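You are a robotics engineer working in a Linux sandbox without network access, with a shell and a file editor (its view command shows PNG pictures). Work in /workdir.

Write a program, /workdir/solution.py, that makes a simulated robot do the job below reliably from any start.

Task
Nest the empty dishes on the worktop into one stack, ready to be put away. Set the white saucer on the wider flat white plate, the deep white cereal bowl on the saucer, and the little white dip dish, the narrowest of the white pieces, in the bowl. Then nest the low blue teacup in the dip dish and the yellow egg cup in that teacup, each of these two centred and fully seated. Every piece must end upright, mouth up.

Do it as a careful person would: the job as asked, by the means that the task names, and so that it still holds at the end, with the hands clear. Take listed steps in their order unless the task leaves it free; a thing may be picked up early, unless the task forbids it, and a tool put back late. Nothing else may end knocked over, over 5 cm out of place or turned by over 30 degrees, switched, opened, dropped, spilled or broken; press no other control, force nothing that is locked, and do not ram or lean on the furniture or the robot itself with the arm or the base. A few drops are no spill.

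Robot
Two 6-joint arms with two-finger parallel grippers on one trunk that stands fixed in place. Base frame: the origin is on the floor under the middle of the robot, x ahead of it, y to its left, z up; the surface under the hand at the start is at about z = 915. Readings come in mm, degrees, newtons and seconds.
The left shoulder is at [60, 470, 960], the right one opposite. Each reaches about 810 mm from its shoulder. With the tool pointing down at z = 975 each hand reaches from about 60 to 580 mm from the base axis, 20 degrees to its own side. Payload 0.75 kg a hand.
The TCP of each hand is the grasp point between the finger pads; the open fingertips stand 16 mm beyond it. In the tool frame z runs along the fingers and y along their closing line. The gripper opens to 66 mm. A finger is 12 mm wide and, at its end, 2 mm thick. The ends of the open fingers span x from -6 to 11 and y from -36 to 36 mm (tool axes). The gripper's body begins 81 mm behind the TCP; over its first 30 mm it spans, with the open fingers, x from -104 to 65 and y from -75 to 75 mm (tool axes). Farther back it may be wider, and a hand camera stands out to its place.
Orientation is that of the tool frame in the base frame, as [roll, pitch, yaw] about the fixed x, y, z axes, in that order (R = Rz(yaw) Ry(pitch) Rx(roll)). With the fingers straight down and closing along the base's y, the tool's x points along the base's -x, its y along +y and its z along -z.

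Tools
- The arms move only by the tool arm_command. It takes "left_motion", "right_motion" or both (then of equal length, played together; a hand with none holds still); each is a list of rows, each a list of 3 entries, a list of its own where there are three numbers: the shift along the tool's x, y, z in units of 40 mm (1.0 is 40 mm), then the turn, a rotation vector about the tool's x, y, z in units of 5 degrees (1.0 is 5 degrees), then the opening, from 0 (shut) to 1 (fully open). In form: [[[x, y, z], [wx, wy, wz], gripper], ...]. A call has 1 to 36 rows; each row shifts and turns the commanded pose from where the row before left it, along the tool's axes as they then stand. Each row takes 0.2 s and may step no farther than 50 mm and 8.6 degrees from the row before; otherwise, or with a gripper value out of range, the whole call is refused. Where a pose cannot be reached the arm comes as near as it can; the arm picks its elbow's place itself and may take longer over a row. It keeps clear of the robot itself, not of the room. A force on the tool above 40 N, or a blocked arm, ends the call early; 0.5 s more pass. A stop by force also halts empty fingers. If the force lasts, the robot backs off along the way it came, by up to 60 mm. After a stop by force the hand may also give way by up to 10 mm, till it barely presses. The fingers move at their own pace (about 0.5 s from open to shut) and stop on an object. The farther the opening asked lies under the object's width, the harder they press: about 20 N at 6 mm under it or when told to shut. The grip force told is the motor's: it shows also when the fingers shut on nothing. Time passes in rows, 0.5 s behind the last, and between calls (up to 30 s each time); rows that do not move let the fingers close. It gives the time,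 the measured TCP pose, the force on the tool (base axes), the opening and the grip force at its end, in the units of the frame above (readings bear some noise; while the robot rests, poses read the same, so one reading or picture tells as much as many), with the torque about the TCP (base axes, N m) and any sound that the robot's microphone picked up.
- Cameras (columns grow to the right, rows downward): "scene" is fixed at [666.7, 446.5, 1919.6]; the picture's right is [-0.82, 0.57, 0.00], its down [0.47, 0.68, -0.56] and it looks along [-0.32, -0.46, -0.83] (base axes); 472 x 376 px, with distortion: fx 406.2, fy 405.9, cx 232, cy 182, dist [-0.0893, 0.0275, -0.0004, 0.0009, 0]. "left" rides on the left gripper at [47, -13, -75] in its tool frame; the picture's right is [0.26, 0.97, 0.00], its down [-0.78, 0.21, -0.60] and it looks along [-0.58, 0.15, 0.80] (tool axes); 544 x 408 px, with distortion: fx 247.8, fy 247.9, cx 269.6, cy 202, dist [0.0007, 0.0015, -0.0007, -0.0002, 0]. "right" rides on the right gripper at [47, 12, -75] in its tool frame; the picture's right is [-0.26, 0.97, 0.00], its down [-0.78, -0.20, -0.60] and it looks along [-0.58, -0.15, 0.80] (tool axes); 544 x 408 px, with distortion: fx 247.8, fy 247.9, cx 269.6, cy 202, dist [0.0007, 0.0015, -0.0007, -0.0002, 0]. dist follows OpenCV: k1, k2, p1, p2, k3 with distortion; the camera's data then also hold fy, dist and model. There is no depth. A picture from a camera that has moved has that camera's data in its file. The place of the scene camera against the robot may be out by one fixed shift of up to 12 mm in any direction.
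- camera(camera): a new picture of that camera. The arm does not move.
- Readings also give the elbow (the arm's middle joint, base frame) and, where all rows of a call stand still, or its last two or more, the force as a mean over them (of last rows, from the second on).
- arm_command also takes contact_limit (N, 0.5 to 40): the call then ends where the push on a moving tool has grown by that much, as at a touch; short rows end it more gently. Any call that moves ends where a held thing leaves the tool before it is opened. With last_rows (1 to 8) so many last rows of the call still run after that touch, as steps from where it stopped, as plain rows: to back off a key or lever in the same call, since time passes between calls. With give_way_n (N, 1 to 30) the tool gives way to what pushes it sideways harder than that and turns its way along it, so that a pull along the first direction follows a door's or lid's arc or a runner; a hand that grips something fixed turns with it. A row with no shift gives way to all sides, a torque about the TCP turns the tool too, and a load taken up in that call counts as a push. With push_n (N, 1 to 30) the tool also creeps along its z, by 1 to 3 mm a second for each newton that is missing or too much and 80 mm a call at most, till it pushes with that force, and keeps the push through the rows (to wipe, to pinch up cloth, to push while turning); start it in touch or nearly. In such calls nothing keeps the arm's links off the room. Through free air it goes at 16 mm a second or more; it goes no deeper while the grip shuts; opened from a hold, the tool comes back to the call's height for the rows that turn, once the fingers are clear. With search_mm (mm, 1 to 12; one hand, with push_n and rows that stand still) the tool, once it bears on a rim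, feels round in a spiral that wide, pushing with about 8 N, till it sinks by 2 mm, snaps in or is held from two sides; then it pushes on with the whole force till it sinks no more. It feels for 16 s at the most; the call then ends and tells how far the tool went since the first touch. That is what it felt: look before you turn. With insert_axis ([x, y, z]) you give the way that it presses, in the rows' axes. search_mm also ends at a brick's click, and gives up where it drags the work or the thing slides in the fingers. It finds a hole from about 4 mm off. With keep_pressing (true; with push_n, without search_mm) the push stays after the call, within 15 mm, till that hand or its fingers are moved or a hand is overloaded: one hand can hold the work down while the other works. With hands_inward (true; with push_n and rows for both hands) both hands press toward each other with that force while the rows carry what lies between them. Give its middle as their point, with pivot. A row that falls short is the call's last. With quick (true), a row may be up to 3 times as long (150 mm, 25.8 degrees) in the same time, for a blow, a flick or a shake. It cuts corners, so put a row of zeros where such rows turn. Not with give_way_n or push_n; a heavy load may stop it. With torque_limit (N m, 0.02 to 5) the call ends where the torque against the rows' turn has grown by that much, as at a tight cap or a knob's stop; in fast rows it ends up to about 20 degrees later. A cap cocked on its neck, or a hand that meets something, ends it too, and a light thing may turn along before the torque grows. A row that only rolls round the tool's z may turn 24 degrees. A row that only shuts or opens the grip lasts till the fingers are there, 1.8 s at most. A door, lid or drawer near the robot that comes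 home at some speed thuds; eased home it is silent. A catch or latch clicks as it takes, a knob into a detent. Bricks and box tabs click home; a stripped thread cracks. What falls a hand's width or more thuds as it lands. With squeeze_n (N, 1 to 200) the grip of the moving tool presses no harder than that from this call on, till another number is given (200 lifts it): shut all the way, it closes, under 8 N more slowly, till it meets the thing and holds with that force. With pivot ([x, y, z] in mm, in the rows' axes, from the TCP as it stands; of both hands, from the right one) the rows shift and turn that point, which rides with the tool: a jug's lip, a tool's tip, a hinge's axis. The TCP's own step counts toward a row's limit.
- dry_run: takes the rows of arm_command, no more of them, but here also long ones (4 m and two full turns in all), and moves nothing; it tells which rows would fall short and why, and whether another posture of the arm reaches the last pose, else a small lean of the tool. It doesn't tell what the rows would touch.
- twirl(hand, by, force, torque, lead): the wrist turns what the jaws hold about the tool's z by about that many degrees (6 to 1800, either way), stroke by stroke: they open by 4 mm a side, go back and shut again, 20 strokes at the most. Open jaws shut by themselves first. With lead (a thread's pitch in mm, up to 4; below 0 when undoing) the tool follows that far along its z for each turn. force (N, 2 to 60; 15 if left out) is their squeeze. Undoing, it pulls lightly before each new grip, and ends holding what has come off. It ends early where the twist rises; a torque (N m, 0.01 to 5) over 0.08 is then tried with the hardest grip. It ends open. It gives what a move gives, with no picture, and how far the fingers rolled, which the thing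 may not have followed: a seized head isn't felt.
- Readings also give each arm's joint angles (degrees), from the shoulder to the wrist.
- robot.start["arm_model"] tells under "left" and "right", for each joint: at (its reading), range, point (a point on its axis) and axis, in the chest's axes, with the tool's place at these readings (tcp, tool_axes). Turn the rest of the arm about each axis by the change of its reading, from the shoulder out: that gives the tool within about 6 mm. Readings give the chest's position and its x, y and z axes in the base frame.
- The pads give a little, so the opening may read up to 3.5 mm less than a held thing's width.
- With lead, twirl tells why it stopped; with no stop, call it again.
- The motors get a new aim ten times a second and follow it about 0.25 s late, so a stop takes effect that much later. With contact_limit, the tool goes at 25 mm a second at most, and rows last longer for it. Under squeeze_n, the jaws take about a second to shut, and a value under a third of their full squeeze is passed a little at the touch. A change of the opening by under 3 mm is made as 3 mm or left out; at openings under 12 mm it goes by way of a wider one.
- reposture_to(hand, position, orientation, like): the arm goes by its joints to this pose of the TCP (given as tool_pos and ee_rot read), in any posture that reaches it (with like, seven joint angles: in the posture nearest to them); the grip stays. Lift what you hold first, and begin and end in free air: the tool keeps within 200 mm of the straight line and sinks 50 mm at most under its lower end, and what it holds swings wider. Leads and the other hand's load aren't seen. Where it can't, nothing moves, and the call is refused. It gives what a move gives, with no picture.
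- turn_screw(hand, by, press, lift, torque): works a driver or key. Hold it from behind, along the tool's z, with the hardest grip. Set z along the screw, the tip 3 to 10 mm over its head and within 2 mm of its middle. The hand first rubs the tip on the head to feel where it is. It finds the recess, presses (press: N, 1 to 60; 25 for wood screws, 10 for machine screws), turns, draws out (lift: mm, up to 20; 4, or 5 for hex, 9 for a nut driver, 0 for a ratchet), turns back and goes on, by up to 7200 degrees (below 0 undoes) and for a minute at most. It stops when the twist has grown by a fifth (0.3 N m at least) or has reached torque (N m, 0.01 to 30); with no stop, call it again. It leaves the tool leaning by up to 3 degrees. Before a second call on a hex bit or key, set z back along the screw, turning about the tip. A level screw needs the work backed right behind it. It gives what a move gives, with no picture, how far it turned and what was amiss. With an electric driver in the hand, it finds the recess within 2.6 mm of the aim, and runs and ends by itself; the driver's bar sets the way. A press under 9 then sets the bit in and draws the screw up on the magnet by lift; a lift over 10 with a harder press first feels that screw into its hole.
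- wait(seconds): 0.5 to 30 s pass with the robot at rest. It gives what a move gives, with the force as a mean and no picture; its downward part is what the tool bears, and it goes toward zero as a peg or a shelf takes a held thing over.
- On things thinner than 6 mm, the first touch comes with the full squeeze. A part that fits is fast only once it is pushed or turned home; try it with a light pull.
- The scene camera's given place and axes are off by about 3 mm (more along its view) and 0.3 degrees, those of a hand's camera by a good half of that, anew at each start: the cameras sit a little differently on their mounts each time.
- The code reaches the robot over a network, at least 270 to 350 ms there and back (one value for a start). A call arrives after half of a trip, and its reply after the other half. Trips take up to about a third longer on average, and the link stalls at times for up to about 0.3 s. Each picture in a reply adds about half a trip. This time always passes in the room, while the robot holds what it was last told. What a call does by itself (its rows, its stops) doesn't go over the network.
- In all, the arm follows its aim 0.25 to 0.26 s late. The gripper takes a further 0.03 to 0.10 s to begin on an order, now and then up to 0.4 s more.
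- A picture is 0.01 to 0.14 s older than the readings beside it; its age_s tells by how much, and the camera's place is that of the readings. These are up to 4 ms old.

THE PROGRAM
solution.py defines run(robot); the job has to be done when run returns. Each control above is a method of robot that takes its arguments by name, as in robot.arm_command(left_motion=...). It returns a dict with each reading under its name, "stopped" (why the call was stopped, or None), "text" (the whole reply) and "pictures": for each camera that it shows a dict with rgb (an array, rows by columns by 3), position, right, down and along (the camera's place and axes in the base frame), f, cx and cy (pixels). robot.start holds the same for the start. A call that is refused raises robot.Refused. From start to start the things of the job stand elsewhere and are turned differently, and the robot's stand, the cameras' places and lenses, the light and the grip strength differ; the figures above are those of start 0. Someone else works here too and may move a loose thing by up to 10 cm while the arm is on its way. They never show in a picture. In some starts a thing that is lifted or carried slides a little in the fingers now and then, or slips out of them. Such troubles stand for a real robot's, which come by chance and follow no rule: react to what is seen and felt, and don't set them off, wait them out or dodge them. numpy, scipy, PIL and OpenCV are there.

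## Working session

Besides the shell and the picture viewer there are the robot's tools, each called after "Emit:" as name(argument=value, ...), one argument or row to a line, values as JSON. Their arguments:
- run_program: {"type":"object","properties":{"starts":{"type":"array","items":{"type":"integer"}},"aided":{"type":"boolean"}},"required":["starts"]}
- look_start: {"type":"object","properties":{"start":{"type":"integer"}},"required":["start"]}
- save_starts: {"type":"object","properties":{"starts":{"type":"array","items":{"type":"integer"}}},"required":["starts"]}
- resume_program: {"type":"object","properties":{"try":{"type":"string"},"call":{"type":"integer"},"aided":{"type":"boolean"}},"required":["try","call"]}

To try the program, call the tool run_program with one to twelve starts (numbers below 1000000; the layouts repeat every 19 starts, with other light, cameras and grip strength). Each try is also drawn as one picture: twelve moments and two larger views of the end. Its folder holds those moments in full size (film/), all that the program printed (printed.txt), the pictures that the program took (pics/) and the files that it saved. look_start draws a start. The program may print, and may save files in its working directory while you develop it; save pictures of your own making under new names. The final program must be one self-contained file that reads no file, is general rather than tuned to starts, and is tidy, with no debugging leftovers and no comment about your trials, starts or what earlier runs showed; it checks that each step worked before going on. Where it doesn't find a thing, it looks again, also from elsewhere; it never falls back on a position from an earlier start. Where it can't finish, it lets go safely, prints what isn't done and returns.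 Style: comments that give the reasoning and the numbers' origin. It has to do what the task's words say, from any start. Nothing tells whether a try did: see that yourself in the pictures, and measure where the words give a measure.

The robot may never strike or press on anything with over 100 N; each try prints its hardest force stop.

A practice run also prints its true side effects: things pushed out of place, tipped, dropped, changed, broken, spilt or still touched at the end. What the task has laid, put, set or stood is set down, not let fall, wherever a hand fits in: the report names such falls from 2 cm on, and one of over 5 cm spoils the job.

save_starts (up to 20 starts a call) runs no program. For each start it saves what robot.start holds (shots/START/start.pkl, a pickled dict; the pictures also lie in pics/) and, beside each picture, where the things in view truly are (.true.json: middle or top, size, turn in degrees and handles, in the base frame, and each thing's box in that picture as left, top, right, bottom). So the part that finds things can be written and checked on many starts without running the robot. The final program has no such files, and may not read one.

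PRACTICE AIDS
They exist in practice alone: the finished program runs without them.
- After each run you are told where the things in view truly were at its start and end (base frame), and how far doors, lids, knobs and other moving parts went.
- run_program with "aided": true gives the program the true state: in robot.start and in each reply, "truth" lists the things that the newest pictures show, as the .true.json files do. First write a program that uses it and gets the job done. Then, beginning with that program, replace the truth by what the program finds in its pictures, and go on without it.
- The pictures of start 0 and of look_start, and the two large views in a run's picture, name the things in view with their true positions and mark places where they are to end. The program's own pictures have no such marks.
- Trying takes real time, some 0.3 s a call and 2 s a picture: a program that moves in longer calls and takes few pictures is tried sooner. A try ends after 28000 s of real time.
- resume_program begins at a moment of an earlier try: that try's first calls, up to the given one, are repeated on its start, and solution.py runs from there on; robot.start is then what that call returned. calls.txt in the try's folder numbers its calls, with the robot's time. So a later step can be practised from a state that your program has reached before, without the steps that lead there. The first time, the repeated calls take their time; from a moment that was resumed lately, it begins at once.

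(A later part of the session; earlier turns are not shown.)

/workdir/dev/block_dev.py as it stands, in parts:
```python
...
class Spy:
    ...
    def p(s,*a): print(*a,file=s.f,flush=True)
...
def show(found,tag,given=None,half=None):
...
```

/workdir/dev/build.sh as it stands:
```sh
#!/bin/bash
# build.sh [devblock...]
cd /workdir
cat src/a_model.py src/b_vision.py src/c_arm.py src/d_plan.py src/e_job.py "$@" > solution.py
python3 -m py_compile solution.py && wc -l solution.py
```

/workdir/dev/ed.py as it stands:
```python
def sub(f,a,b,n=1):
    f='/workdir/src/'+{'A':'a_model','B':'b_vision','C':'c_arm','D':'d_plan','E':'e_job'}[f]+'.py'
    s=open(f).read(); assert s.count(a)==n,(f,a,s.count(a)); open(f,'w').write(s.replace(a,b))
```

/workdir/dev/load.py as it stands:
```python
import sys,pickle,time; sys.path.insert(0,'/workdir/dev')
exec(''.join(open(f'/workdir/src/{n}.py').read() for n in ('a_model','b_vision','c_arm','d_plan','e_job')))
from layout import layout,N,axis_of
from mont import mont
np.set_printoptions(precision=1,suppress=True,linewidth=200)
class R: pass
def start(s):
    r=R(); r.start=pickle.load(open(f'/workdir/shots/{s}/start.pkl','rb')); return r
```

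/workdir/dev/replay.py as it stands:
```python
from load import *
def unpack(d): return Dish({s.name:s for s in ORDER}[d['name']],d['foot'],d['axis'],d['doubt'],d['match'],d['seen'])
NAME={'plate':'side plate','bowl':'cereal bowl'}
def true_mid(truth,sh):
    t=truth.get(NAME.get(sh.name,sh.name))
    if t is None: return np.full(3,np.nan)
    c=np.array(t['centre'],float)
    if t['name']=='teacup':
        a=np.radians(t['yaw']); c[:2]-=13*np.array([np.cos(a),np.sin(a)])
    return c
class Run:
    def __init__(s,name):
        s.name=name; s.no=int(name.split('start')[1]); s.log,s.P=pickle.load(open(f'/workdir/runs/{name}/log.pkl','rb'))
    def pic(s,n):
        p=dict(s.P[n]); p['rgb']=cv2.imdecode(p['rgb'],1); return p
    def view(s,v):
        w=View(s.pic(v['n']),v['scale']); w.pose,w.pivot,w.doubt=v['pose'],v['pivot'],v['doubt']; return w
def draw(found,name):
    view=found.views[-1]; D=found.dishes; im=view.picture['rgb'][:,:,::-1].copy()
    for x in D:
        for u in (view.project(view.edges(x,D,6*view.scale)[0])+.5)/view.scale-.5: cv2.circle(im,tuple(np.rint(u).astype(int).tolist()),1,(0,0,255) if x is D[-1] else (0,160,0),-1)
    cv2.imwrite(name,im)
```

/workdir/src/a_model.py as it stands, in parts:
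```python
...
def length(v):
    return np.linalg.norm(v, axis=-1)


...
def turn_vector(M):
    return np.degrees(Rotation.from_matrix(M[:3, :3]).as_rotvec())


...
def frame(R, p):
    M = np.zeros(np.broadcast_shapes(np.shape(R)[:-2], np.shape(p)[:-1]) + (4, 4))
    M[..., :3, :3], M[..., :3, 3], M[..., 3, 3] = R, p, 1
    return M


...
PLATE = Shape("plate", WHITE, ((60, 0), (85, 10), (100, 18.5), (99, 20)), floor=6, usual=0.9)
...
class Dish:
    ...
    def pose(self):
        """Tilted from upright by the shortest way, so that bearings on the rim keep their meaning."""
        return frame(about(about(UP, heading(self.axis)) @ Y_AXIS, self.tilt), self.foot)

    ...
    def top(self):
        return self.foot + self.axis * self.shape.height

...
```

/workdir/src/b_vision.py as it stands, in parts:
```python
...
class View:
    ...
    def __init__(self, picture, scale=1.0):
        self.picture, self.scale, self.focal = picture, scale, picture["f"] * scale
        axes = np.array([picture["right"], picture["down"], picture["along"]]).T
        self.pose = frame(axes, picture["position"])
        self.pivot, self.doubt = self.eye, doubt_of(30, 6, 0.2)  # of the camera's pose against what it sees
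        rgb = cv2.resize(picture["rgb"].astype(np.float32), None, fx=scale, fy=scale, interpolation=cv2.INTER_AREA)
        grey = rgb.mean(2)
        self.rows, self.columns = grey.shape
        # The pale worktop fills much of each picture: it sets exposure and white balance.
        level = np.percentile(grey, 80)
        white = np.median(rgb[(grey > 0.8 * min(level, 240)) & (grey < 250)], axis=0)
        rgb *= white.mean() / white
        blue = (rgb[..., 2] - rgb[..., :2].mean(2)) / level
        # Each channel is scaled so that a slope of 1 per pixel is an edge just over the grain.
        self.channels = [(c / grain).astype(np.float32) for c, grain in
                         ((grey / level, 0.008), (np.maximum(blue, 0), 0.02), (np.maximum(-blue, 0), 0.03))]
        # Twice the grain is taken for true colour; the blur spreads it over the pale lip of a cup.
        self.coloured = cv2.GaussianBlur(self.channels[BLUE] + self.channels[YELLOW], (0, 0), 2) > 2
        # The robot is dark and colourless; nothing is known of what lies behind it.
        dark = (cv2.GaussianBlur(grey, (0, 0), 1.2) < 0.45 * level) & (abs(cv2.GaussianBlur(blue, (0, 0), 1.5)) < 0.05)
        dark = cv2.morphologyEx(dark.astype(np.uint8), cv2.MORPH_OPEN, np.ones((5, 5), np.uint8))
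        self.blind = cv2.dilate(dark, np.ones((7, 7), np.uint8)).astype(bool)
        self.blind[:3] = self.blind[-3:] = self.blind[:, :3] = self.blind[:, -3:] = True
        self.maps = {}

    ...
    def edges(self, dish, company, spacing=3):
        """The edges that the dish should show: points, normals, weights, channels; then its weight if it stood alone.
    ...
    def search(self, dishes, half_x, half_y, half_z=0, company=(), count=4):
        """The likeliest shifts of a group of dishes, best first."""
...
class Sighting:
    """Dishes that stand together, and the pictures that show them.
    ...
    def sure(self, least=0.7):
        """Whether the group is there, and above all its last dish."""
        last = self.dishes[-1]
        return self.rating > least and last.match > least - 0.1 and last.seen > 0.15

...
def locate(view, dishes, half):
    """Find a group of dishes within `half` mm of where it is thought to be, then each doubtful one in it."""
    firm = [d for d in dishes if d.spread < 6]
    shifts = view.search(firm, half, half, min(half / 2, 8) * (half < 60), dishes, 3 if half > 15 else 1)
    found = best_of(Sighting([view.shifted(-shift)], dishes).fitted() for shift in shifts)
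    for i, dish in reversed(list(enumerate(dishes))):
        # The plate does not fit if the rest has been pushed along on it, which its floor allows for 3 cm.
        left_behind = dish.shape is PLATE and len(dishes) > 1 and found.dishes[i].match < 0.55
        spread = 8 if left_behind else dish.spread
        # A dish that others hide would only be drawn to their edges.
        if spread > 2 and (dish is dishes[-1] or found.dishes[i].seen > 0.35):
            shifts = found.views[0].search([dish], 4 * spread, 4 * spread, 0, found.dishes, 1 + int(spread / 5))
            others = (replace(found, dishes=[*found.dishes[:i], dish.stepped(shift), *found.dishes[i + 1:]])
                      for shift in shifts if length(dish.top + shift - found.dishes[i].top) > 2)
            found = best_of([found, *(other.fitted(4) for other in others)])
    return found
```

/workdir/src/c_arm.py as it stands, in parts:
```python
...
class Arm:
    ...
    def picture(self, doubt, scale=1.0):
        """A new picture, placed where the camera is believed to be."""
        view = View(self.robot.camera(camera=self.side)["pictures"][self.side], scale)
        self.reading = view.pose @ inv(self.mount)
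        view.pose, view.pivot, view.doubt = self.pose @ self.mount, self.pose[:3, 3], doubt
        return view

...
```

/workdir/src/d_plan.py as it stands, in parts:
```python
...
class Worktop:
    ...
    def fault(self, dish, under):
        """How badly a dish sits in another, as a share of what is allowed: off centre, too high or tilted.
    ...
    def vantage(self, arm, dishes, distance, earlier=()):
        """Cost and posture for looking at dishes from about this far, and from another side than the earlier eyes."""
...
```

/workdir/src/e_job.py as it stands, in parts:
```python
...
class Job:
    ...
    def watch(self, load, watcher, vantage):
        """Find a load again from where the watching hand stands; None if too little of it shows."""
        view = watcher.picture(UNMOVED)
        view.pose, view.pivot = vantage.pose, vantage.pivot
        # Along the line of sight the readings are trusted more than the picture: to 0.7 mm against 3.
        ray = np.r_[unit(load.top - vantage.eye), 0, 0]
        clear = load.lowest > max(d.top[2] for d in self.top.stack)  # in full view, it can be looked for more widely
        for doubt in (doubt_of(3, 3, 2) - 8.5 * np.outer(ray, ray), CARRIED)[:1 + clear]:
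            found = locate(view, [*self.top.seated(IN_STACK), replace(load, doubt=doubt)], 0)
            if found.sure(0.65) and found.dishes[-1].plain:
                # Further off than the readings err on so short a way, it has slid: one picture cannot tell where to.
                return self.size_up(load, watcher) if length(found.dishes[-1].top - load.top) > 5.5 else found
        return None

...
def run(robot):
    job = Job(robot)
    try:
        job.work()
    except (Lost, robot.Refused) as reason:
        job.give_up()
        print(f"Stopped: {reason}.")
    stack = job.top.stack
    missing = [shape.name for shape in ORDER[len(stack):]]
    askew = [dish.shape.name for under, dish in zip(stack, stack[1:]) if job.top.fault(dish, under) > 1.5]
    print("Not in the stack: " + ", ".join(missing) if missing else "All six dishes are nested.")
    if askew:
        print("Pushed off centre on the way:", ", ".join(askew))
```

```bash
cd /workdir/dev; cat > tcreep.py <<'E'
from replay import *
import glob
for r in sorted(glob.glob('/workdir/runs/*/log.pkl')):
    name=r.split('/')[-2]
    if int(name[:3])<20: continue
    R=Run(name); last=None; worst=0; rows=[]
    for e in R.log:
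        n=e['views'][-1]['n']; p=R.P[n]
        M=frame(np.array([p['right'],p['down'],p['along']]).T,p['position'])
        if e['tag']=='watch':
            d=length((M-last)[:3,3]); a=length(turn_vector(M@inv(last)))
            rows.append((n,round(d,1),round(a,2),round(e['found'][0]['match'],2)))
        else: last=M
    bad=[x for x in rows if x[1]>1 or x[2]>.2 or x[3]<.55]
    print(name,len(rows),bad)
E
python3 tcreep.py; sed -E 's/ +/ /g' ../runs/022_start113/trace.txt | cut -c1-170 | sed -n '/PLAN.*bowl/,$p' | head -60
```

```text
020_start77 17 [(42, np.float64(2.2), np.float64(0.33), np.float64(0.9)), (46, np.float64(3.4), np.float64(0.51), np.float64(0.83)), (49, np.float64(4.4), np.float64(0.62), np.float64(0.85)), (82, np.float64(0.9), np.float64(0.21), np.float64(0.93)), (86, np.float64(1.4), np.float64(0.31), np.float64(0.81)), (90, np.float64(1.8), np.float64(0.4), np.float64(0.66)), (132, np.float64(1.1), np.float64(0.1), np.float64(0.87)), (166, np.float64(1.3), np.float64(0.27), np.float64(0.63)), (169, np.float64(1.9), np.float64(0.3), np.float64(0.61)), (225, np.float64(0.8), np.float64(0.22), np.float64(0.79)), (225, np.float64(0.8), np.float64(0.22), np.float64(0.79)), (228, np.float64(1.1), np.float64(0.28), np.float64(0.81)), (232, np.float64(1.3), np.float64(0.32), np.float64(0.85))]
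020_start78 0 []
020_start79 15 [(51, np.float64(2.0), np.float64(0.32), np.float64(0.9)), (84, np.float64(1.1), np.float64(0.15), np.float64(0.84)), (87, np.float64(1.5), np.float64(0.21), np.float64(0.77)), (127, np.float64(1.3), np.float64(0.13), np.float64(0.94)), (131, np.float64(2.1), np.float64(0.2), np.float64(0.96)), (169, np.float64(1.2), np.float64(0.1), np.float64(0.89)), (171, np.float64(1.4), np.float64(0.12), np.float64(0.92)), (232, np.float64(1.3), np.float64(0.07), np.float64(0.88)), (236, np.float64(1.7), np.float64(0.08), np.float64(0.89))]
020_start80 14 [(47, np.float64(2.3), np.float64(0.31), np.float64(0.82)), (82, np.float64(1.6), np.float64(0.21), np.float64(0.9)), (85, np.float64(2.4), np.float64(0.32), np.float64(0.86)), (121, np.float64(1.2), np.float64(0.05), np.float64(0.9)), (156, np.float64(1.1), np.float64(0.19), np.float64(0.88)), (159, np.float64(1.4), np.float64(0.21), np.float64(0.85)), (219, np.float64(1.3), np.float64(0.21), np.float64(0.82)), (223, np.float64(1.6), np.float64(0.26), np.float64(0.76)), (226, np.float64(1.8), np.float64(0.29), np.float64(0.77))]
020_start81 17 [(40, np.float64(1.7), np.float64(0.21), np.float64(0.89)), (44, np.float64(3.3), np.float64(0.46), np.float64(0.67)), (47, np.float64(4.7), np.float64(0.62), np.float64(0.5)), (140, np.float64(2.1), np.float64(0.3), np.float64(0.86)), (140, np.float64(2.1), np.float64(0.3), np.float64(0.83)), (144, np.float64(4.1), np.float64(0.53), np.float64(0.74)), (147, np.float64(4.8), np.float64(0.63), np.float64(0.74)), (188, np.float64(1.4), np.float64(0.03), np.float64(0.96)), (191, np.float64(1.7), np.float64(0.04), np.float64(0.94)), (248, np.float64(1.7), np.float64(0.25), np.float64(0.9)), (248, np.float64(1.7), np.float64(0.25), np.float64(0.92)), (252, np.float64(3.4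), np.float64(0.54), np.float64(0.93)), (254, np.float64(4.0), np.float64(0.61), np.float64(0.92))]
020_start82 14 [(64, np.float64(1.1), np.float64(0.24), np.float64(0.81)), (175, np.float64(1.1), np.float64(0.18), np.float64(0.84)), (232, np.float64(1.2), np.float64(0.24), np.float64(0.69)), (235, np.float64(1.5), np.float64(0.28), np.float64(0.66))]
020_start84 16 [(45, np.float64(1.5), np.float64(0.19), np.float64(0.86)), (82, np.float64(1.4), np.float64(0.25), np.float64(0.79)), (121, np.float64(1.2), np.float64(0.17), np.float64(0.84)), (125, np.float64(1.6), np.float64(0.21), np.float64(0.86)), (208, np.float64(1.9), np.float64(0.17), np.float64(0.87)), (208, np.float64(1.9), np.float64(0.17), np.float64(0.87)), (211, np.float64(2.5), np.float64(0.28), np.float64(0.97)), (215, np.float64(3.3), np.float64(0.38), np.float64(0.89)), (254, np.float64(1.2), np.float64(0.12), np.float64(0.88))]
020_start85 16 [(48, np.float64(1.6), np.float64(0.23), np.float64(0.83)), (113, np.float64(1.6), np.float64(0.2), np.float64(0.84)), (117, np.float64(2.6), np.float64(0.39), np.float64(0.8)), (121, np.float64(3.2), np.float64(0.45), np.float64(0.81)), (123, np.float64(3.4), np.float64(0.47), np.float64(0.78)), (127, np.float64(3.9), np.float64(0.52), np.float64(0.8)), (188, np.float64(2.6), np.float64(0.2), np.float64(0.85)), (192, np.float64(3.3), np.float64(0.31), np.float64(0.86)), (252, np.float64(1.4), np.float64(0.12), np.float64(0.93)), (256, np.float64(1.7), np.float64(0.18), np.float64(0.92)), (260, np.float64(1.7), np.float64(0.22), np.float64(0.93))]
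020_start88 15 [(49, np.float64(1.1), np.float64(0.18), np.float64(0.89)), (53, np.float64(1.4), np.float64(0.22), np.float64(0.81)), (87, np.float64(1.1), np.float64(0.21), np.float64(0.93)), (243, np.float64(1.2), np.float64(0.29), np.float64(0.95)), (246, np.float64(1.3), np.float64(0.34), np.float64(0.94)), (250, np.float64(1.4), np.float64(0.37), np.float64(0.95))]
020_start91 4 [(46, np.float64(2.7), np.float64(0.53), np.float64(0.94)), (50, np.float64(4.6), np.float64(0.77), np.float64(0.52)), (86, np.float64(1.6), np.float64(0.22), np.float64(0.91)), (90, np.float64(2.6), np.float64(0.41), np.float64(0.89))]
020_start92 16 [(53, np.float64(1.3), np.float64(0.14), np.float64(0.92)), (55, np.float64(1.6), np.float64(0.18), np.float64(0.89)), (90, np.float64(1.2), np.float64(0.14), np.float64(0.87)), (94, np.float64(1.9), np.float64(0.21), np.float64(0.89)), (97, np.float64(2.5), np.float64(0.29), np.float64(0.81)), (135, np.float64(1.6), np.float64(0.19), np.float64(0.74)), (139, np.float64(1.9), np.float64(0.27), np.float64(0.72)), (175, np.float64(1.5), np.float64(0.14), np.float64(0.92)), (177, np.float64(1.9), np.float64(0.17), np.float64(0.92)), (254, np.float64(1.1), np.float64(0.26), np.float64(0.93)), (258, np.float64(1.6), np.float64(0.31), np.float64(0.91))]
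020_start93 19 [(43, np.float64(2.4), np.float64(0.33), np.float64(1.02)), (46, np.float64(3.7), np.float64(0.49), np.float64(0.8)), (48, np.float64(4.6), np.float64(0.59), np.float64(0.53)), (51, np.float64(5.5), np.float64(0.7), np.float64(0.44)), (84, np.float64(1.4), np.float64(0.17), np.float64(0.95)), (86, np.float64(1.7), np.float64(0.22), np.float64(0.93)), (90, np.float64(2.6), np.float64(0.31), np.float64(0.88)), (145, np.float64(1.1), np.float64(0.12), np.float64(0.91)), (147, np.float64(1.1), np.float64(0.13), np.float64(0.93)), (180, np.float64(1.1), np.float64(0.12), np.float64(0.87)), (184, np.float64(1.6), np.float64(0.17), np.float64(0.85)), (187, np.float64(1.9), np.float64(0.22), np.float64(0.84)), (246, np.float64(1.1), np.float64(0.1), np.float64(0.93)), (246, np.float64(1.1), np.float64(0.1), np.float64(0.93)), (250, np.float64(1.4), np.float64(0.16), np.float64(0.9)), (254, np.float64(1.6), np.float64(0.17), np.float64(0.91)), (257, np.float64(1.4), np.float64(0.16), np.float64(0.91))]
022_start107 15 [(43, np.float64(1.4), np.float64(0.19), np.float64(0.84)), (45, np.float64(1.7), np.float64(0.25), np.float64(0.76)), (79, np.float64(1.2), np.float64(0.2), np.float64(0.98)), (113, np.float64(1.1), np.float64(0.11), np.float64(0.89)), (115, np.float64(1.3), np.float64(0.13), np.float64(0.9)), (119, np.float64(1.5), np.float64(0.15), np.float64(0.9)), (122, np.float64(1.5), np.float64(0.13), np.float64(0.86)), (181, np.float64(1.0), np.float64(0.21), np.float64(0.82)), (185, np.float64(1.4), np.float64(0.3), np.float64(0.76)), (187, np.float64(1.6), np.float64(0.31), np.float64(0.76)), (248, np.float64(1.1), np.float64(0.15), np.float64(0.79)), (252, np.float64(1.4), np.float64(0.18), np.float64(0.75)), (254, np.float64(1.5), np.float64(0.17), np.float64(0.7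)), (258, np.float64(1.3), np.float64(0.16), np.float64(0.75))]
022_start108 18 [(43, np.float64(1.6), np.float64(0.21), np.float64(0.96)), (78, np.float64(1.1), np.float64(0.19), np.float64(0.84)), (82, np.float64(1.6), np.float64(0.34), np.float64(0.77)), (84, np.float64(1.9), np.float64(0.41), np.float64(0.76)), (126, np.float64(1.2), np.float64(0.17), np.float64(1.03)), (155, np.float64(1.1), np.float64(0.23), np.float64(0.97)), (157, np.float64(1.7), np.float64(0.34), np.float64(0.95)), (159, np.float64(2.2), np.float64(0.44), np.float64(0.84)), (162, np.float64(3.2), np.float64(0.63), np.float64(0.71)), (166, np.float64(4.0), np.float64(0.77), np.float64(0.54)), (213, np.float64(2.3), np.float64(0.32), np.float64(0.95)), (213, np.float64(2.3), np.float64(0.32), np.float64(0.95)), (217, np.float64(4.0), np.float64(0.53), np.float64(0.91)), (220, np.float64(5.0), np.float64(0.65), np.float64(0.9))]
022_start109 16 [(46, np.float64(1.3), np.float64(0.32), np.float64(0.82)), (82, np.float64(1.3), np.float64(0.23), np.float64(0.81)), (121, np.float64(1.2), np.float64(0.23), np.float64(0.91)), (125, np.float64(1.7), np.float64(0.25), np.float64(0.89)), (128, np.float64(1.9), np.float64(0.27), np.float64(0.89)), (168, np.float64(0.9), np.float64(0.25), np.float64(0.75)), (172, np.float64(1.3), np.float64(0.3), np.float64(0.67))]
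022_start110 17 [(65, np.float64(1.5), np.float64(0.19), np.float64(0.95)), (68, np.float64(2.4), np.float64(0.35), np.float64(0.78)), (71, np.float64(3.6), np.float64(0.47), np.float64(0.7)), (105, np.float64(1.8), np.float64(0.37), np.float64(0.89)), (109, np.float64(3.3), np.float64(0.6), np.float64(0.81)), (113, np.float64(4.4), np.float64(0.78), np.float64(0.52)), (115, np.float64(4.9), np.float64(0.86), np.float64(0.5)), (148, np.float64(1.2), np.float64(0.13), np.float64(0.81)), (150, np.float64(1.5), np.float64(0.16), np.float64(0.81)), (187, np.float64(1.6), np.float64(0.13), np.float64(0.95)), (254, np.float64(1.4), np.float64(0.2), np.float64(0.83))]
022_start111 14 [(49, np.float64(1.3), np.float64(0.13), np.float64(0.88)), (83, np.float64(1.3), np.float64(0.22), np.float64(0.91)), (86, np.float64(2.1), np.float64(0.33), np.float64(0.78)), (123, np.float64(1.4), np.float64(0.24), np.float64(0.84)), (159, np.float64(1.3), np.float64(0.11), np.float64(0.89)), (163, np.float64(1.6), np.float64(0.19), np.float64(0.89)), (222, np.float64(1.1), np.float64(0.18), np.float64(0.85)), (226, np.float64(1.3), np.float64(0.22), np.float64(0.83))]
022_start112 17 [(49, np.float64(1.4), np.float64(0.17), np.float64(0.78)), (82, np.float64(1.3), np.float64(0.18), np.float64(0.91)), (86, np.float64(2.2), np.float64(0.33), np.float64(0.88)), (143, np.float64(1.1), np.float64(0.16), np.float64(0.94)), (176, np.float64(1.2), np.float64(0.09), np.float64(0.98)), (178, np.float64(1.6), np.float64(0.12), np.float64(0.97)), (236, np.float64(1.3), np.float64(0.1), np.float64(0.84)), (236, np.float64(1.3), np.float64(0.1), np.float64(0.84)), (238, np.float64(1.7), np.float64(0.13), np.float64(0.85)), (238, np.float64(1.7), np.float64(0.13), np.float64(0.85)), (241, np.float64(2.1), np.float64(0.18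), np.float64(0.82)), (245, np.float64(2.5), np.float64(0.21), np.float64(0.82))]
022_start113 21 [(58, np.float64(1.2), np.float64(0.09), np.float64(0.78)), (91, np.float64(3.5), np.float64(0.44), np.float64(0.56)), (95, np.float64(6.3), np.float64(0.76), np.float64(0.45)), (99, np.float64(8.5), np.float64(1.0), np.float64(0.36)), (132, np.float64(3.0), np.float64(0.45), np.float64(0.5)), (135, np.float64(4.7), np.float64(0.64), np.float64(0.46)), (138, np.float64(6.1), np.float64(0.8), np.float64(0.5)), (211, np.float64(2.9), np.float64(0.32), np.float64(0.72)), (215, np.float64(6.1), np.float64(0.66), np.float64(0.45)), (219, np.float64(8.1), np.float64(0.88), np.float64(0.49)), (254, np.float64(1.3), np.float64(0.2), np.float64(0.83)), (256, np.float64(1.4), np.float64(0.22), np.float64(0.84)), (259, np.float64(1.3), np.float64(0.2), np.float64(0.8)), (291, np.float64(3.3), np.float64(0.43), np.float64(0.88)), (295, np.float64(6.0), np.float64(0.72), np.float64(0.46)), (295, np.float64(6.0), np.float64(0.72), np.float64(0.46)), (298, np.float64(8.6), np.float64(0.95), np.float64(0.31)), (300, np.float64(9.7), np.float64(1.08), np.float64(0.33))]
022_start114 8 [(48, np.float64(0.9), np.float64(0.21), np.float64(0.86)), (87, np.float64(1.1), np.float64(0.19), np.float64(0.98)), (125, np.float64(1.4), np.float64(0.13), np.float64(0.92)), (129, np.float64(1.7), np.float64(0.12), np.float64(0.94))]
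022_start115 4 [(80, np.float64(1.7), np.float64(0.23), np.float64(0.89))]
022_start116 13 [(99, np.float64(1.4), np.float64(0.08), np.float64(0.96)), (246, np.float64(1.7), np.float64(0.17), np.float64(0.84)), (250, np.float64(2.7), np.float64(0.25), np.float64(0.82))]
022_start117 0 []
022_start118 14 [(45, np.float64(1.2), np.float64(0.25), np.float64(0.91)), (47, np.float64(2.0), np.float64(0.39), np.float64(0.85)), (123, np.float64(1.3), np.float64(0.14), np.float64(1.02)), (127, np.float64(1.8), np.float64(0.19), np.float64(1.03)), (223, np.float64(2.5), np.float64(0.34), np.float64(0.85)), (226, np.float64(3.4), np.float64(0.47), np.float64(0.81)), (230, np.float64(4.2), np.float64(0.59), np.float64(0.77))]
026_start114 9 [(61, np.float64(1.3), np.float64(0.23), np.float64(0.77)), (63, np.float64(1.3), np.float64(0.25), np.float64(0.6))]
027_start66 8 [(85, np.float64(1.2), np.float64(0.04), np.float64(0.79)), (88, np.float64(1.8), np.float64(0.07), np.float64(0.79)), (92, np.float64(2.7), np.float64(0.13), np.float64(0.76)), (176, np.float64(0.7), np.float64(0.16), np.float64(0.4)), (179, np.float64(1.0), np.float64(0.21), np.float64(0.38)), (183, np.float64(1.2), np.float64(0.25), np.float64(0.37)), (186, np.float64(1.5), np.float64(0.26), np.float64(0.29))]
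PLAN 71 bowl left pitch 0 side 1 bearings 100 100 cost 0.3 None handle 35
 73 pick bow 1.00/0.6 t0.0 est[300.5 67.9] true[306. 68. 949.]t0
 75 pick bow 1.03/0.5 t0.0 est[302.4 65.2] true[306. 68. 949.]t0
 79 shut w 10.6 [306. 68. 949.]t0
 81 lifted w 10.7 [307. 68. 980.]t0
 86 exam bow 0.96/0.7 0.89/0.5 0.93/0.9 t1.1 rel[ 5.4 -4.9 87. ] err[ 0.4 -3.9 6. ] T2
 88 exam bow 0.91/0.6 0.90/0.6 0.96/0.9 t2.7 rel[ 4. -3.9 85.2] err[-1. -2.9 4.2] T2
 88 BOTH bow 0.95/0.6 0.91/0.5 0.94/0.9 t2.5 rel[ 4.6 -3.4 84.6] err[-0.4 -2.4 3.6] T2
 91 watch bow 0.56/0.5 0.65/0.3 0.86/0.8 t1.6 rel[-6.5 -9.4 50.8] err[ -4.5 -11.4 4.8] T1
 95 watch bow 0.45/0.5 0.51/0.4 0.86/0.8 t0.8 rel[ 0.4 -1.1 49.3] err[ -5.6 -13.1 1.3] T2
 99 watch bow 0.36/0.5 0.38/0.3 0.89/0.8 t1.2 rel[-0.2 0.6 34.3] err[ -6.2 -13.4 -1.7] T3
 100 seat w 9.0 pla[373. 362. 925.]t0 sau[375. 363. 934.]t5 bow[382. 375. 966.]t4
 102 open w 32.2 pla[373. 362. 925.]t0 sau[375. 363. 931.]t0 bow[382. 372. 964.]t4
 103 out pla[373. 362. 925.]t0 sau[375. 363. 931.]t0 bow[382. 372. 964.]t4
 106 exam bow 0.67/0.5 1.12/0.4 1.18/1.0 t5.3 rel[ 5.3 8.5 31.5] err[-1.7 -0.5 -1.5] T4
 108 exam bow 0.85/0.5 1.11/0.3 1.10/0.9 t6.1 rel[ 5.8 9. 35.9] err[-1.2 -0. 2.9] T4
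 108 BOTH bow 0.78/0.5 1.11/0.3 1.13/0.9 t5.5 rel[ 4.6 9.5 36. ] err[-2.4 0.5 3. ] T4
## 108 The bowl does not sit well.
STACK 0.09 | [373. 362. 925.]t0 [375. 363. 931.]t0
PLAN 110 bowl left pitch 0 side 1 bearings 110 110 cost 0.1 None handle 35
 112 pick bow 0.87/0.2 0.82/0.1 1.08/0.6 t5.7 rel[ 4. 12.4 36. ] err[-3. 3.4 3. ] T4
 114 pick bow 1.01/0.2 0.87/0.2 1.12/0.5 t5.8 rel[ 6.5 10.3 36.1] err[-0.5 1.3 3.1] T4
 121 shut w 3.1 [375. 369. 962.]t1
 122 lifted w 3.1 [372. 371. 989.]t3
 127 exam bow 0.93/0.6 0.98/0.3 0.77/0.9 t2.5 rel[ -2.7 -23.2 71.4] err[ 2.3 -13.2 14.4] T4
 129 exam bow 0.81/0.5 0.43/0.4 1.03/0.9 t4.0 rel[-10.7 -15.4 68.6] err[-5.7 -5.4 11.6] T4
 129 BOTH bow 0.90/0.5 0.90/0.4 0.99/0.9 t4.8 rel[ -6.9 -10. 59.8] err[-1.9 0. 2.8] T4
 132 watch bow 0.50/0.5 1.05/0.4 1.08/0.9 t0.7 rel[ 2.7 -1.5 51.5] err[-1.3 -1.5 0.5] T1
 135 watch bow 0.46/0.5 0.88/0.4 1.06/0.9 t0.2 rel[ 1.6 0.5 51.7] err[-1.4 -1.5 -1.3] T2
 138 watch bow 0.50/0.5 1.12/0.2 1.04/0.8 t0.4 rel[ 0.5 -0.6 36. ] err[-1.5 -2.6 -2. ] T1
 139 seat w 3.0 pla[373. 362. 925.]t0 sau[374. 364. 931.]t0 bow[376. 368. 965.]t2
 141 open w 32.0 pla[373. 362. 925.]t0 sau[374. 364. 931.]t0 bow[376. 368. 961.]t0
 142 out pla[373. 362. 925.]t0 sau[374. 364. 931.]t0 bow[376. 368. 961.]t0
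 145 exam bow 0.62/0.5 1.10/0.4 1.19/1.0 t2.8 rel[ 0.6 4.4 30.8] err[-1.4 0.4 0.8] T0
 147 exam bow 0.84/0.5 1.05/0.3 1.07/0.9 t3.2 rel[ 1.2 4.6 34.8] err[-0.8 0.6 4.8] T0
 147 BOTH bow 0.78/0.5 1.05/0.3 1.12/0.9 t3.3 rel[ 0.1 5.2 34.9] err[-1.9 1.2 4.9] T0
STACK 0.14 0.83 | [373. 362. 925.]t0 [374. 364. 931.]t0 [376. 368. 961.]t0
PLAN 149 dip dish left pitch -24 side -1 bearings 200 230 cost 1.4 None handle 35
 151 pick dip 0.99/1.0 t0.0 est[527.3 83.4] true[531. 85. 930.]t0
 153 pick dip 0.99/0.9 t0.0 est[527.1 84.3] true[531. 85. 930.]t0
 157 shut w 8.6 [527. 86. 930.]t0
 158 lifted w 3.4 [527. 81. 954.]t11
 164 exam dip 0.54/0.6 0.94/0.2 0.89/0.8 0.44/0.6 t13.0 rel[ 3.4 0.9 100.9] err[ 3.4 3.9 24.9] T22
 166 exam dip 0.63/0.4 0.90/0.1 0.90/0.8 0.46/0.5 t14.5 rel[-8.3 6.4 99.2] err[-8.3 8.4 23.2] T23
 168 exam dip 0.60/0.4 0.91/0.2 0.82/0.8 0.54/0.7 t10.6 rel[-7.4 2.5 93.8] err[-7.4 4.5 17.8] T23
## 168 Setback: the dip dish does not show over the stack
 179 seat w 2.0 sau[374. 364. 931.]t0 bow[376. 368. 961.]t0 dip[538. 85. 932.]t5
 181 open w 16.1 sau[374. 364. 931.]t0 bow[376. 368. 961.]t0 dip[539. 85. 930.]t0
 182 out sau[374. 364. 931.]t0 bow[376. 368. 961.]t0 dip[539. 85. 930.]t0
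 184 exam dip 1.14/1.0 t0.0 est[536.1 85. ] true[539. 85. 930.]t0
 186 exam bow 0.98/0.6 1.13/0.4 1.19/0.9 t0.2 rel[ 0.9 5.2 30.1] err[-1.1 1.2 0.1] T0
STACK 0.17 0.48 | [373. 362. 925.]t0 [374. 364. 931.]t0 [376. 368. 961.]t0
PLAN 188 dip dish left pitch 24 side 1 bearings 190 170 cost 1.9 None handle 35
 191 pick dip 0.97/0.9 t0.0 est[540.8 79.1] true[539. 85. 930.]t0
 193 pick dip 1.13/0.8 t0.0 est[537.2 81.1] true[539. 85. 930.]t0
 199 shut w 3.4 [541. 81. 931.]t3
 200 lifted w 2.2 [540. 80. 964.]t10
 206 exam dip 0.85/0.6 1.02/0.2 1.08/0.7 0.89/0.9 t11.6 rel[ -8.6 -13.9 88.4] err[-1.6 -7.9 4.4] T11
 208 exam dip 0.87/0.4 1.12/0.2 1.14/0.7 0.85/0.8 t10.9 rel[ -9.8 -12.5 88. ] err[-2.8 -6.5 4. ] T11
 208 BOTH dip 0.85/0.5 1.06/0.2 1.11/0.7 0.86/0.8 t11.5 rel[ -9. -10.3 86.3] err[-2. -4.3 2.3] T11
```

```bash
cd /workdir/dev; cat > e4.py <<'E'
from ed import *
sub('B','''        # The plate does not fit if the rest has been pushed along on it, which its floor allows for 3 cm.
        left_behind = dish.shape is PLATE and len(dishes) > 1 and found.dishes[i].match < 0.55
        spread = 8 if left_behind else dish.spread
        # A dish that others hide would only be drawn to their edges.
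        if spread > 2 and (dish is dishes[-1] or found.dishes[i].seen > 0.35):
            shifts = found.views[0].search([dish], 4 * spread, 4 * spread, 0, found.dishes, 1 + int(spread / 5))
''','''        # A dish that others hide would only be drawn to their edges.
        if dish.spread > 2 and (dish is dishes[-1] or found.dishes[i].seen > 0.35):
            shifts = found.views[0].search([dish], *[4 * dish.spread] * 2, 0, found.dishes, 1 + int(dish.spread / 5))
''')
sub('B','''        self.pose = frame(axes, picture["position"])
''','''        self.pose = self.as_read = frame(axes, picture["position"])
''')
sub('E','''        view.pose, view.pivot = vantage.pose, vantage.pivot
''','''        # An idle arm sinks by up to a millimetre with each call, which its readings show.
        view.pose, view.pivot = vantage.pose @ inv(vantage.as_read) @ view.as_read, vantage.pivot
''')
sub('E','''    askew = [dish.shape.name for under, dish in zip(stack, stack[1:]) if job.top.fault(dish, under) > 1.5]
''','''    # A dish that has been pushed too far to be measured shows in that the one under it no longer fits the pictures.
    askew = [dish.shape.name for under, dish in zip(stack, stack[1:])
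             if job.top.fault(dish, under) > 1.5 or under.match < 0.45]
''')
E
python3 e4.py; cat > tdrift.py <<'E'
from replay import *
import glob
res=[]
for r in sorted(glob.glob('/workdir/runs/*/log.pkl')):
    name=r.split('/')[-2]
    if int(name[:3])<20: continue
    R=Run(name); last=None; prev=None
    for e in R.log:
        if e['tag']!='watch':
            if e['tag']!='glance': last=e
            continue
        g=[unpack(d) for d in e['given'][1]]
        if g[-1].spread>5: continue
        if prev is not last: # fresh nest
            prev=last; vantage=R.view(last['views'][-1]); 
            vantage.pose=e['given'][0]['pose']; stack=g[:-1]; first=True
        view=R.view(e['given'][0]); drift=length((view.as_read-vantage.as_read)[:3,3])
        view.pose=vantage.pose@inv(vantage.as_read)@view.as_read
        old=[unpack(d) for d in e['found']]
        # start from the true relative place of the load so that only the measurement is compared
        f=locate(view,[*stack,g[-1]],0)
        tr=true_mid(e['truth'],g[-1].shape)-true_mid(e['truth'],g[-2].shape)
        eo,en=old[-1].middle-old[-2].middle-tr,f.dishes[-1].middle-f.dishes[-2].middle-tr
        ok=f.sure(.65) and f.dishes[-1].plain; oko=Sighting([],old).sure(.65) and old[-1].plain
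        res.append((drift,old[0].match,f.dishes[0].match,length(eo[:2]),length(en[:2]),oko,ok,length(f.dishes[-1].top-g[-1].top),first))
        if drift>4: print(name,e['n'],g[-1].shape.name,'drift %.1f'%drift,'plate %.2f>%.2f'%(old[0].match,f.dishes[0].match),eo,en,oko,ok,'jump %.1f'%res[-1][-2])
        first=False
res=np.array(res,float)
for lo,hi in ((0,1.5),(1.5,3),(3,20)):
    m=(res[:,0]>=lo)&(res[:,0]<hi); b=m&(res[:,5]>0)&(res[:,6]>0)
    print(lo,hi,m.sum(),'plate %.2f>%.2f'%tuple(res[m,1:3].mean(0)),'err %.2f>%.2f'%tuple(np.nanmean(res[b,3:5],0)),'ok %.2f>%.2f'%tuple(res[m,5:7].mean(0)))
E
python3 tdrift.py
```

```text
020_start77 49 saucer drift 4.4 plate 0.85>0.94 [-2.4 -2.6  1.2] [-1.  -1.3  0.3] True True jump 0.9
020_start81 47 saucer drift 4.7 plate 0.50>0.90 [-1.6 -3.3 -1.1] [-0.1 -0.8  1.3] True True jump 2.0
020_start81 144 dip dish drift 4.1 plate 0.74>0.91 [ 0.8  6.2 -1.8] [ 3.   8.2 -2.4] False False jump 3.5
020_start81 147 dip dish drift 4.8 plate 0.74>0.87 [ 9.5  7.6 -2.2] [ 1.6  7.2 -1. ] False True jump 1.6
020_start81 254 egg cup drift 4.0 plate 0.92>0.97 [-5.1 10.   0.9] [-4.3  8.9  1.6] False False jump 7.8
020_start91 50 saucer drift 4.6 plate 0.52>1.03 [-3.8 -2.5  0.7] [-1.5 -0.4  2.6] True True jump 1.0
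020_start93 48 saucer drift 4.6 plate 0.53>1.07 [-5.1 -4.   5.8] [-2.2 -1.8  5.6] True True jump 2.1
020_start93 51 saucer drift 5.5 plate 0.44>1.03 [-6.6 -5.4  6. ] [-2.1 -1.7  5.9] True True jump 2.3
022_start108 217 egg cup drift 4.0 plate 0.91>0.96 [ 0.2 -2.2  1.4] [ 1.9 -0.5  1.1] False False jump 3.2
022_start108 220 egg cup drift 5.0 plate 0.90>0.97 [ 3.5 -7.4  0.7] [-1.6  1.8  0.5] False False jump 0.0
022_start110 113 bowl drift 4.4 plate 0.52>1.02 [-2.   0.7 -2. ] [-1.6  0.5  0.7] True True jump 2.8
022_start110 115 bowl drift 4.9 plate 0.50>1.01 [-1.7  0.6 -2.3] [-1.6  0.8  0.6] True True jump 3.6
022_start113 95 bowl drift 6.3 plate 0.45>0.85 [ -5.6 -13.1   1.3] [-2.8 -3.9  4.7] True True jump 6.6
022_start113 99 bowl drift 8.5 plate 0.36>0.85 [ -6.2 -13.4  -1.7] [-1.1 -1.5  2.5] False True jump 12.5
022_start113 135 bowl drift 4.7 plate 0.46>0.88 [-1.4 -1.5 -1.3] [-2.7 -1.5  3.4] True True jump 4.3
022_start113 138 bowl drift 6.1 plate 0.50>0.88 [-1.5 -2.6 -2. ] [-2.6 -2.1  2.8] True True jump 5.3
022_start113 215 dip dish drift 6.1 plate 0.45>0.85 [-6.  -4.3  3.3] [-0.6  0.5  0.8] True True jump 7.5
022_start113 219 dip dish drift 8.1 plate 0.49>0.81 [6.1 2.3 2.7] [ 2.1  2.6 -0.1] False True jump 13.1
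022_start113 295 egg cup drift 6.0 plate 0.46>0.95 [-7.9 -8.6  1.1] [-1.7  0.8 -0.3] False True jump 3.6
022_start113 298 egg cup drift 8.6 plate 0.31>0.87 [-0.6 -5.4  1.1] [-2.3 -1.7  1.1] False False jump 0.7
022_start113 300 egg cup drift 9.7 plate 0.33>0.95 [-2.4 -0.3  0.1] [-12.   -6.9  -0.1] False False jump 10.4
022_start118 230 egg cup drift 4.2 plate 0.77>0.86 [-1.3  0.2  2.8] [-0.8  0.   1.9] False False jump 1.7
0 1.5 202 plate 0.87>0.89 err 1.98>1.96 ok 0.79>0.79
1.5 3 77 plate 0.85>0.89 err 2.19>1.90 ok 0.66>0.68
3 20 39 plate 0.65>0.93 err 4.25>2.18 ok 0.62>0.69
```

```bash
cd /workdir; sed -n 80,92p runs/022_start113/calls.txt | cut -c1-300; ls runs/022_start113/pics | head; ls runs/022_start113/pics | wc -l; cat runs/022_start113/pics/$(ls runs/022_start113/pics | grep json | sed -n 20p) | head -40
```

```text
80 187.4 s arm_command
81 188.7 s arm_command
82 189.0 s camera
83 196.7 s arm_command
84 204.7 s arm_command
85 206.9 s arm_command
86 207.3 s camera
87 212.9 s arm_command
88 213.3 s camera
89 216.1 s arm_command
90 217.1 s arm_command
91 217.4 s camera
92 219.1 s arm_command
000_left.json
000_left.png
000_right.json
000_right.png
000_scene.json
000_scene.png
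004_scene.json
004_scene.png
006_left.json
006_left.png
180
{"position": [421.9, 107.6, 1136.4], "right": [0.8992, -0.1619, -0.4064], "down": [-0.4096, -0.6382, -0.652], "along": [-0.1537, 0.7527, -0.6401], "f": 247.8, "cx": 269.6, "cy": 202.0, "fy": 247.9, "dist": [0.0007, 0.0015, -0.0007, -0.0002, 0], "model": "radial", "age_s": 0.124}
```

```bash
cd /workdir/dev; cat > tcreep2.py <<'E'
from replay import *
import glob
# creep of the holding arm while the watcher travels: true movement of the load between first and second picture
out=[]
for r in sorted(glob.glob('/workdir/runs/*/log.pkl')):
    name=r.split('/')[-2]
    if int(name[:3])<20: continue
    R=Run(name); L=[e for e in R.log if e['tag']!='glance']
    for i,e in enumerate(L):
        if e['tag']=='BOTH' and i+1<len(L) and L[i+1]['tag']=='watch':
            sh=unpack(e['found'][-1]).shape; a=[x for x in L[:i] if x['n']==e['views'][0]['n']][-1]
            mv=true_mid(e['truth'],sh)-true_mid(a['truth'],sh)
            w=L[i+1]; g=[unpack(d) for d in w['given'][1]]; f=[unpack(d) for d in e['found']]
            tr=lambda x:true_mid(x['truth'],sh)-true_mid(x['truth'],g[-2].shape)
            out.append(np.r_[mv,f[-1].middle-f[-2].middle-tr(e),g[-1].middle-g[-2].middle-tr(w)])
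out=np.array(out); out=out[~np.isnan(out).any(1)]
print(len(out)); print('mean',out.mean(0)); print('rms',np.sqrt((out**2).mean(0))); print('p90',np.percentile(abs(out),90,0))
d=out[:,6:]-out[:,3:6]; print('change of error from both to first watch: mean',d.mean(0),'rms',np.sqrt((d**2).mean(0)),'p90',np.percentile(abs(d),90,0))
E
python3 tcreep2.py
```

```text
106
mean [ 0.1  0.2  0.1 -0.3 -0.1  0.8  0.   0.3  1.5]
rms [0.4 0.7 0.7 1.7 1.9 1.9 1.9 2.1 2.5]
p90 [1.  1.  1.  2.5 3.6 3.  3.1 3.5 3.9]
change of error from both to first watch: mean [0.3 0.4 0.6] rms [0.9 1.3 1.3] p90 [1.6 1.9 2.2]
```

```bash
cd /workdir/dev; cat > e5.py <<'E'
from ed import *
sub('E','''        # An idle arm sinks by up to a millimetre with each call, which its readings show.
''','''        # An arm at rest still creeps by some millimetres, which its readings show.
''')
E
python3 e5.py; cd ..; awk 'length>120{print FILENAME":"FNR": "length}' src/*.py; dev/build.sh dev/block_dev.py
```

```text
1735 solution.py
```

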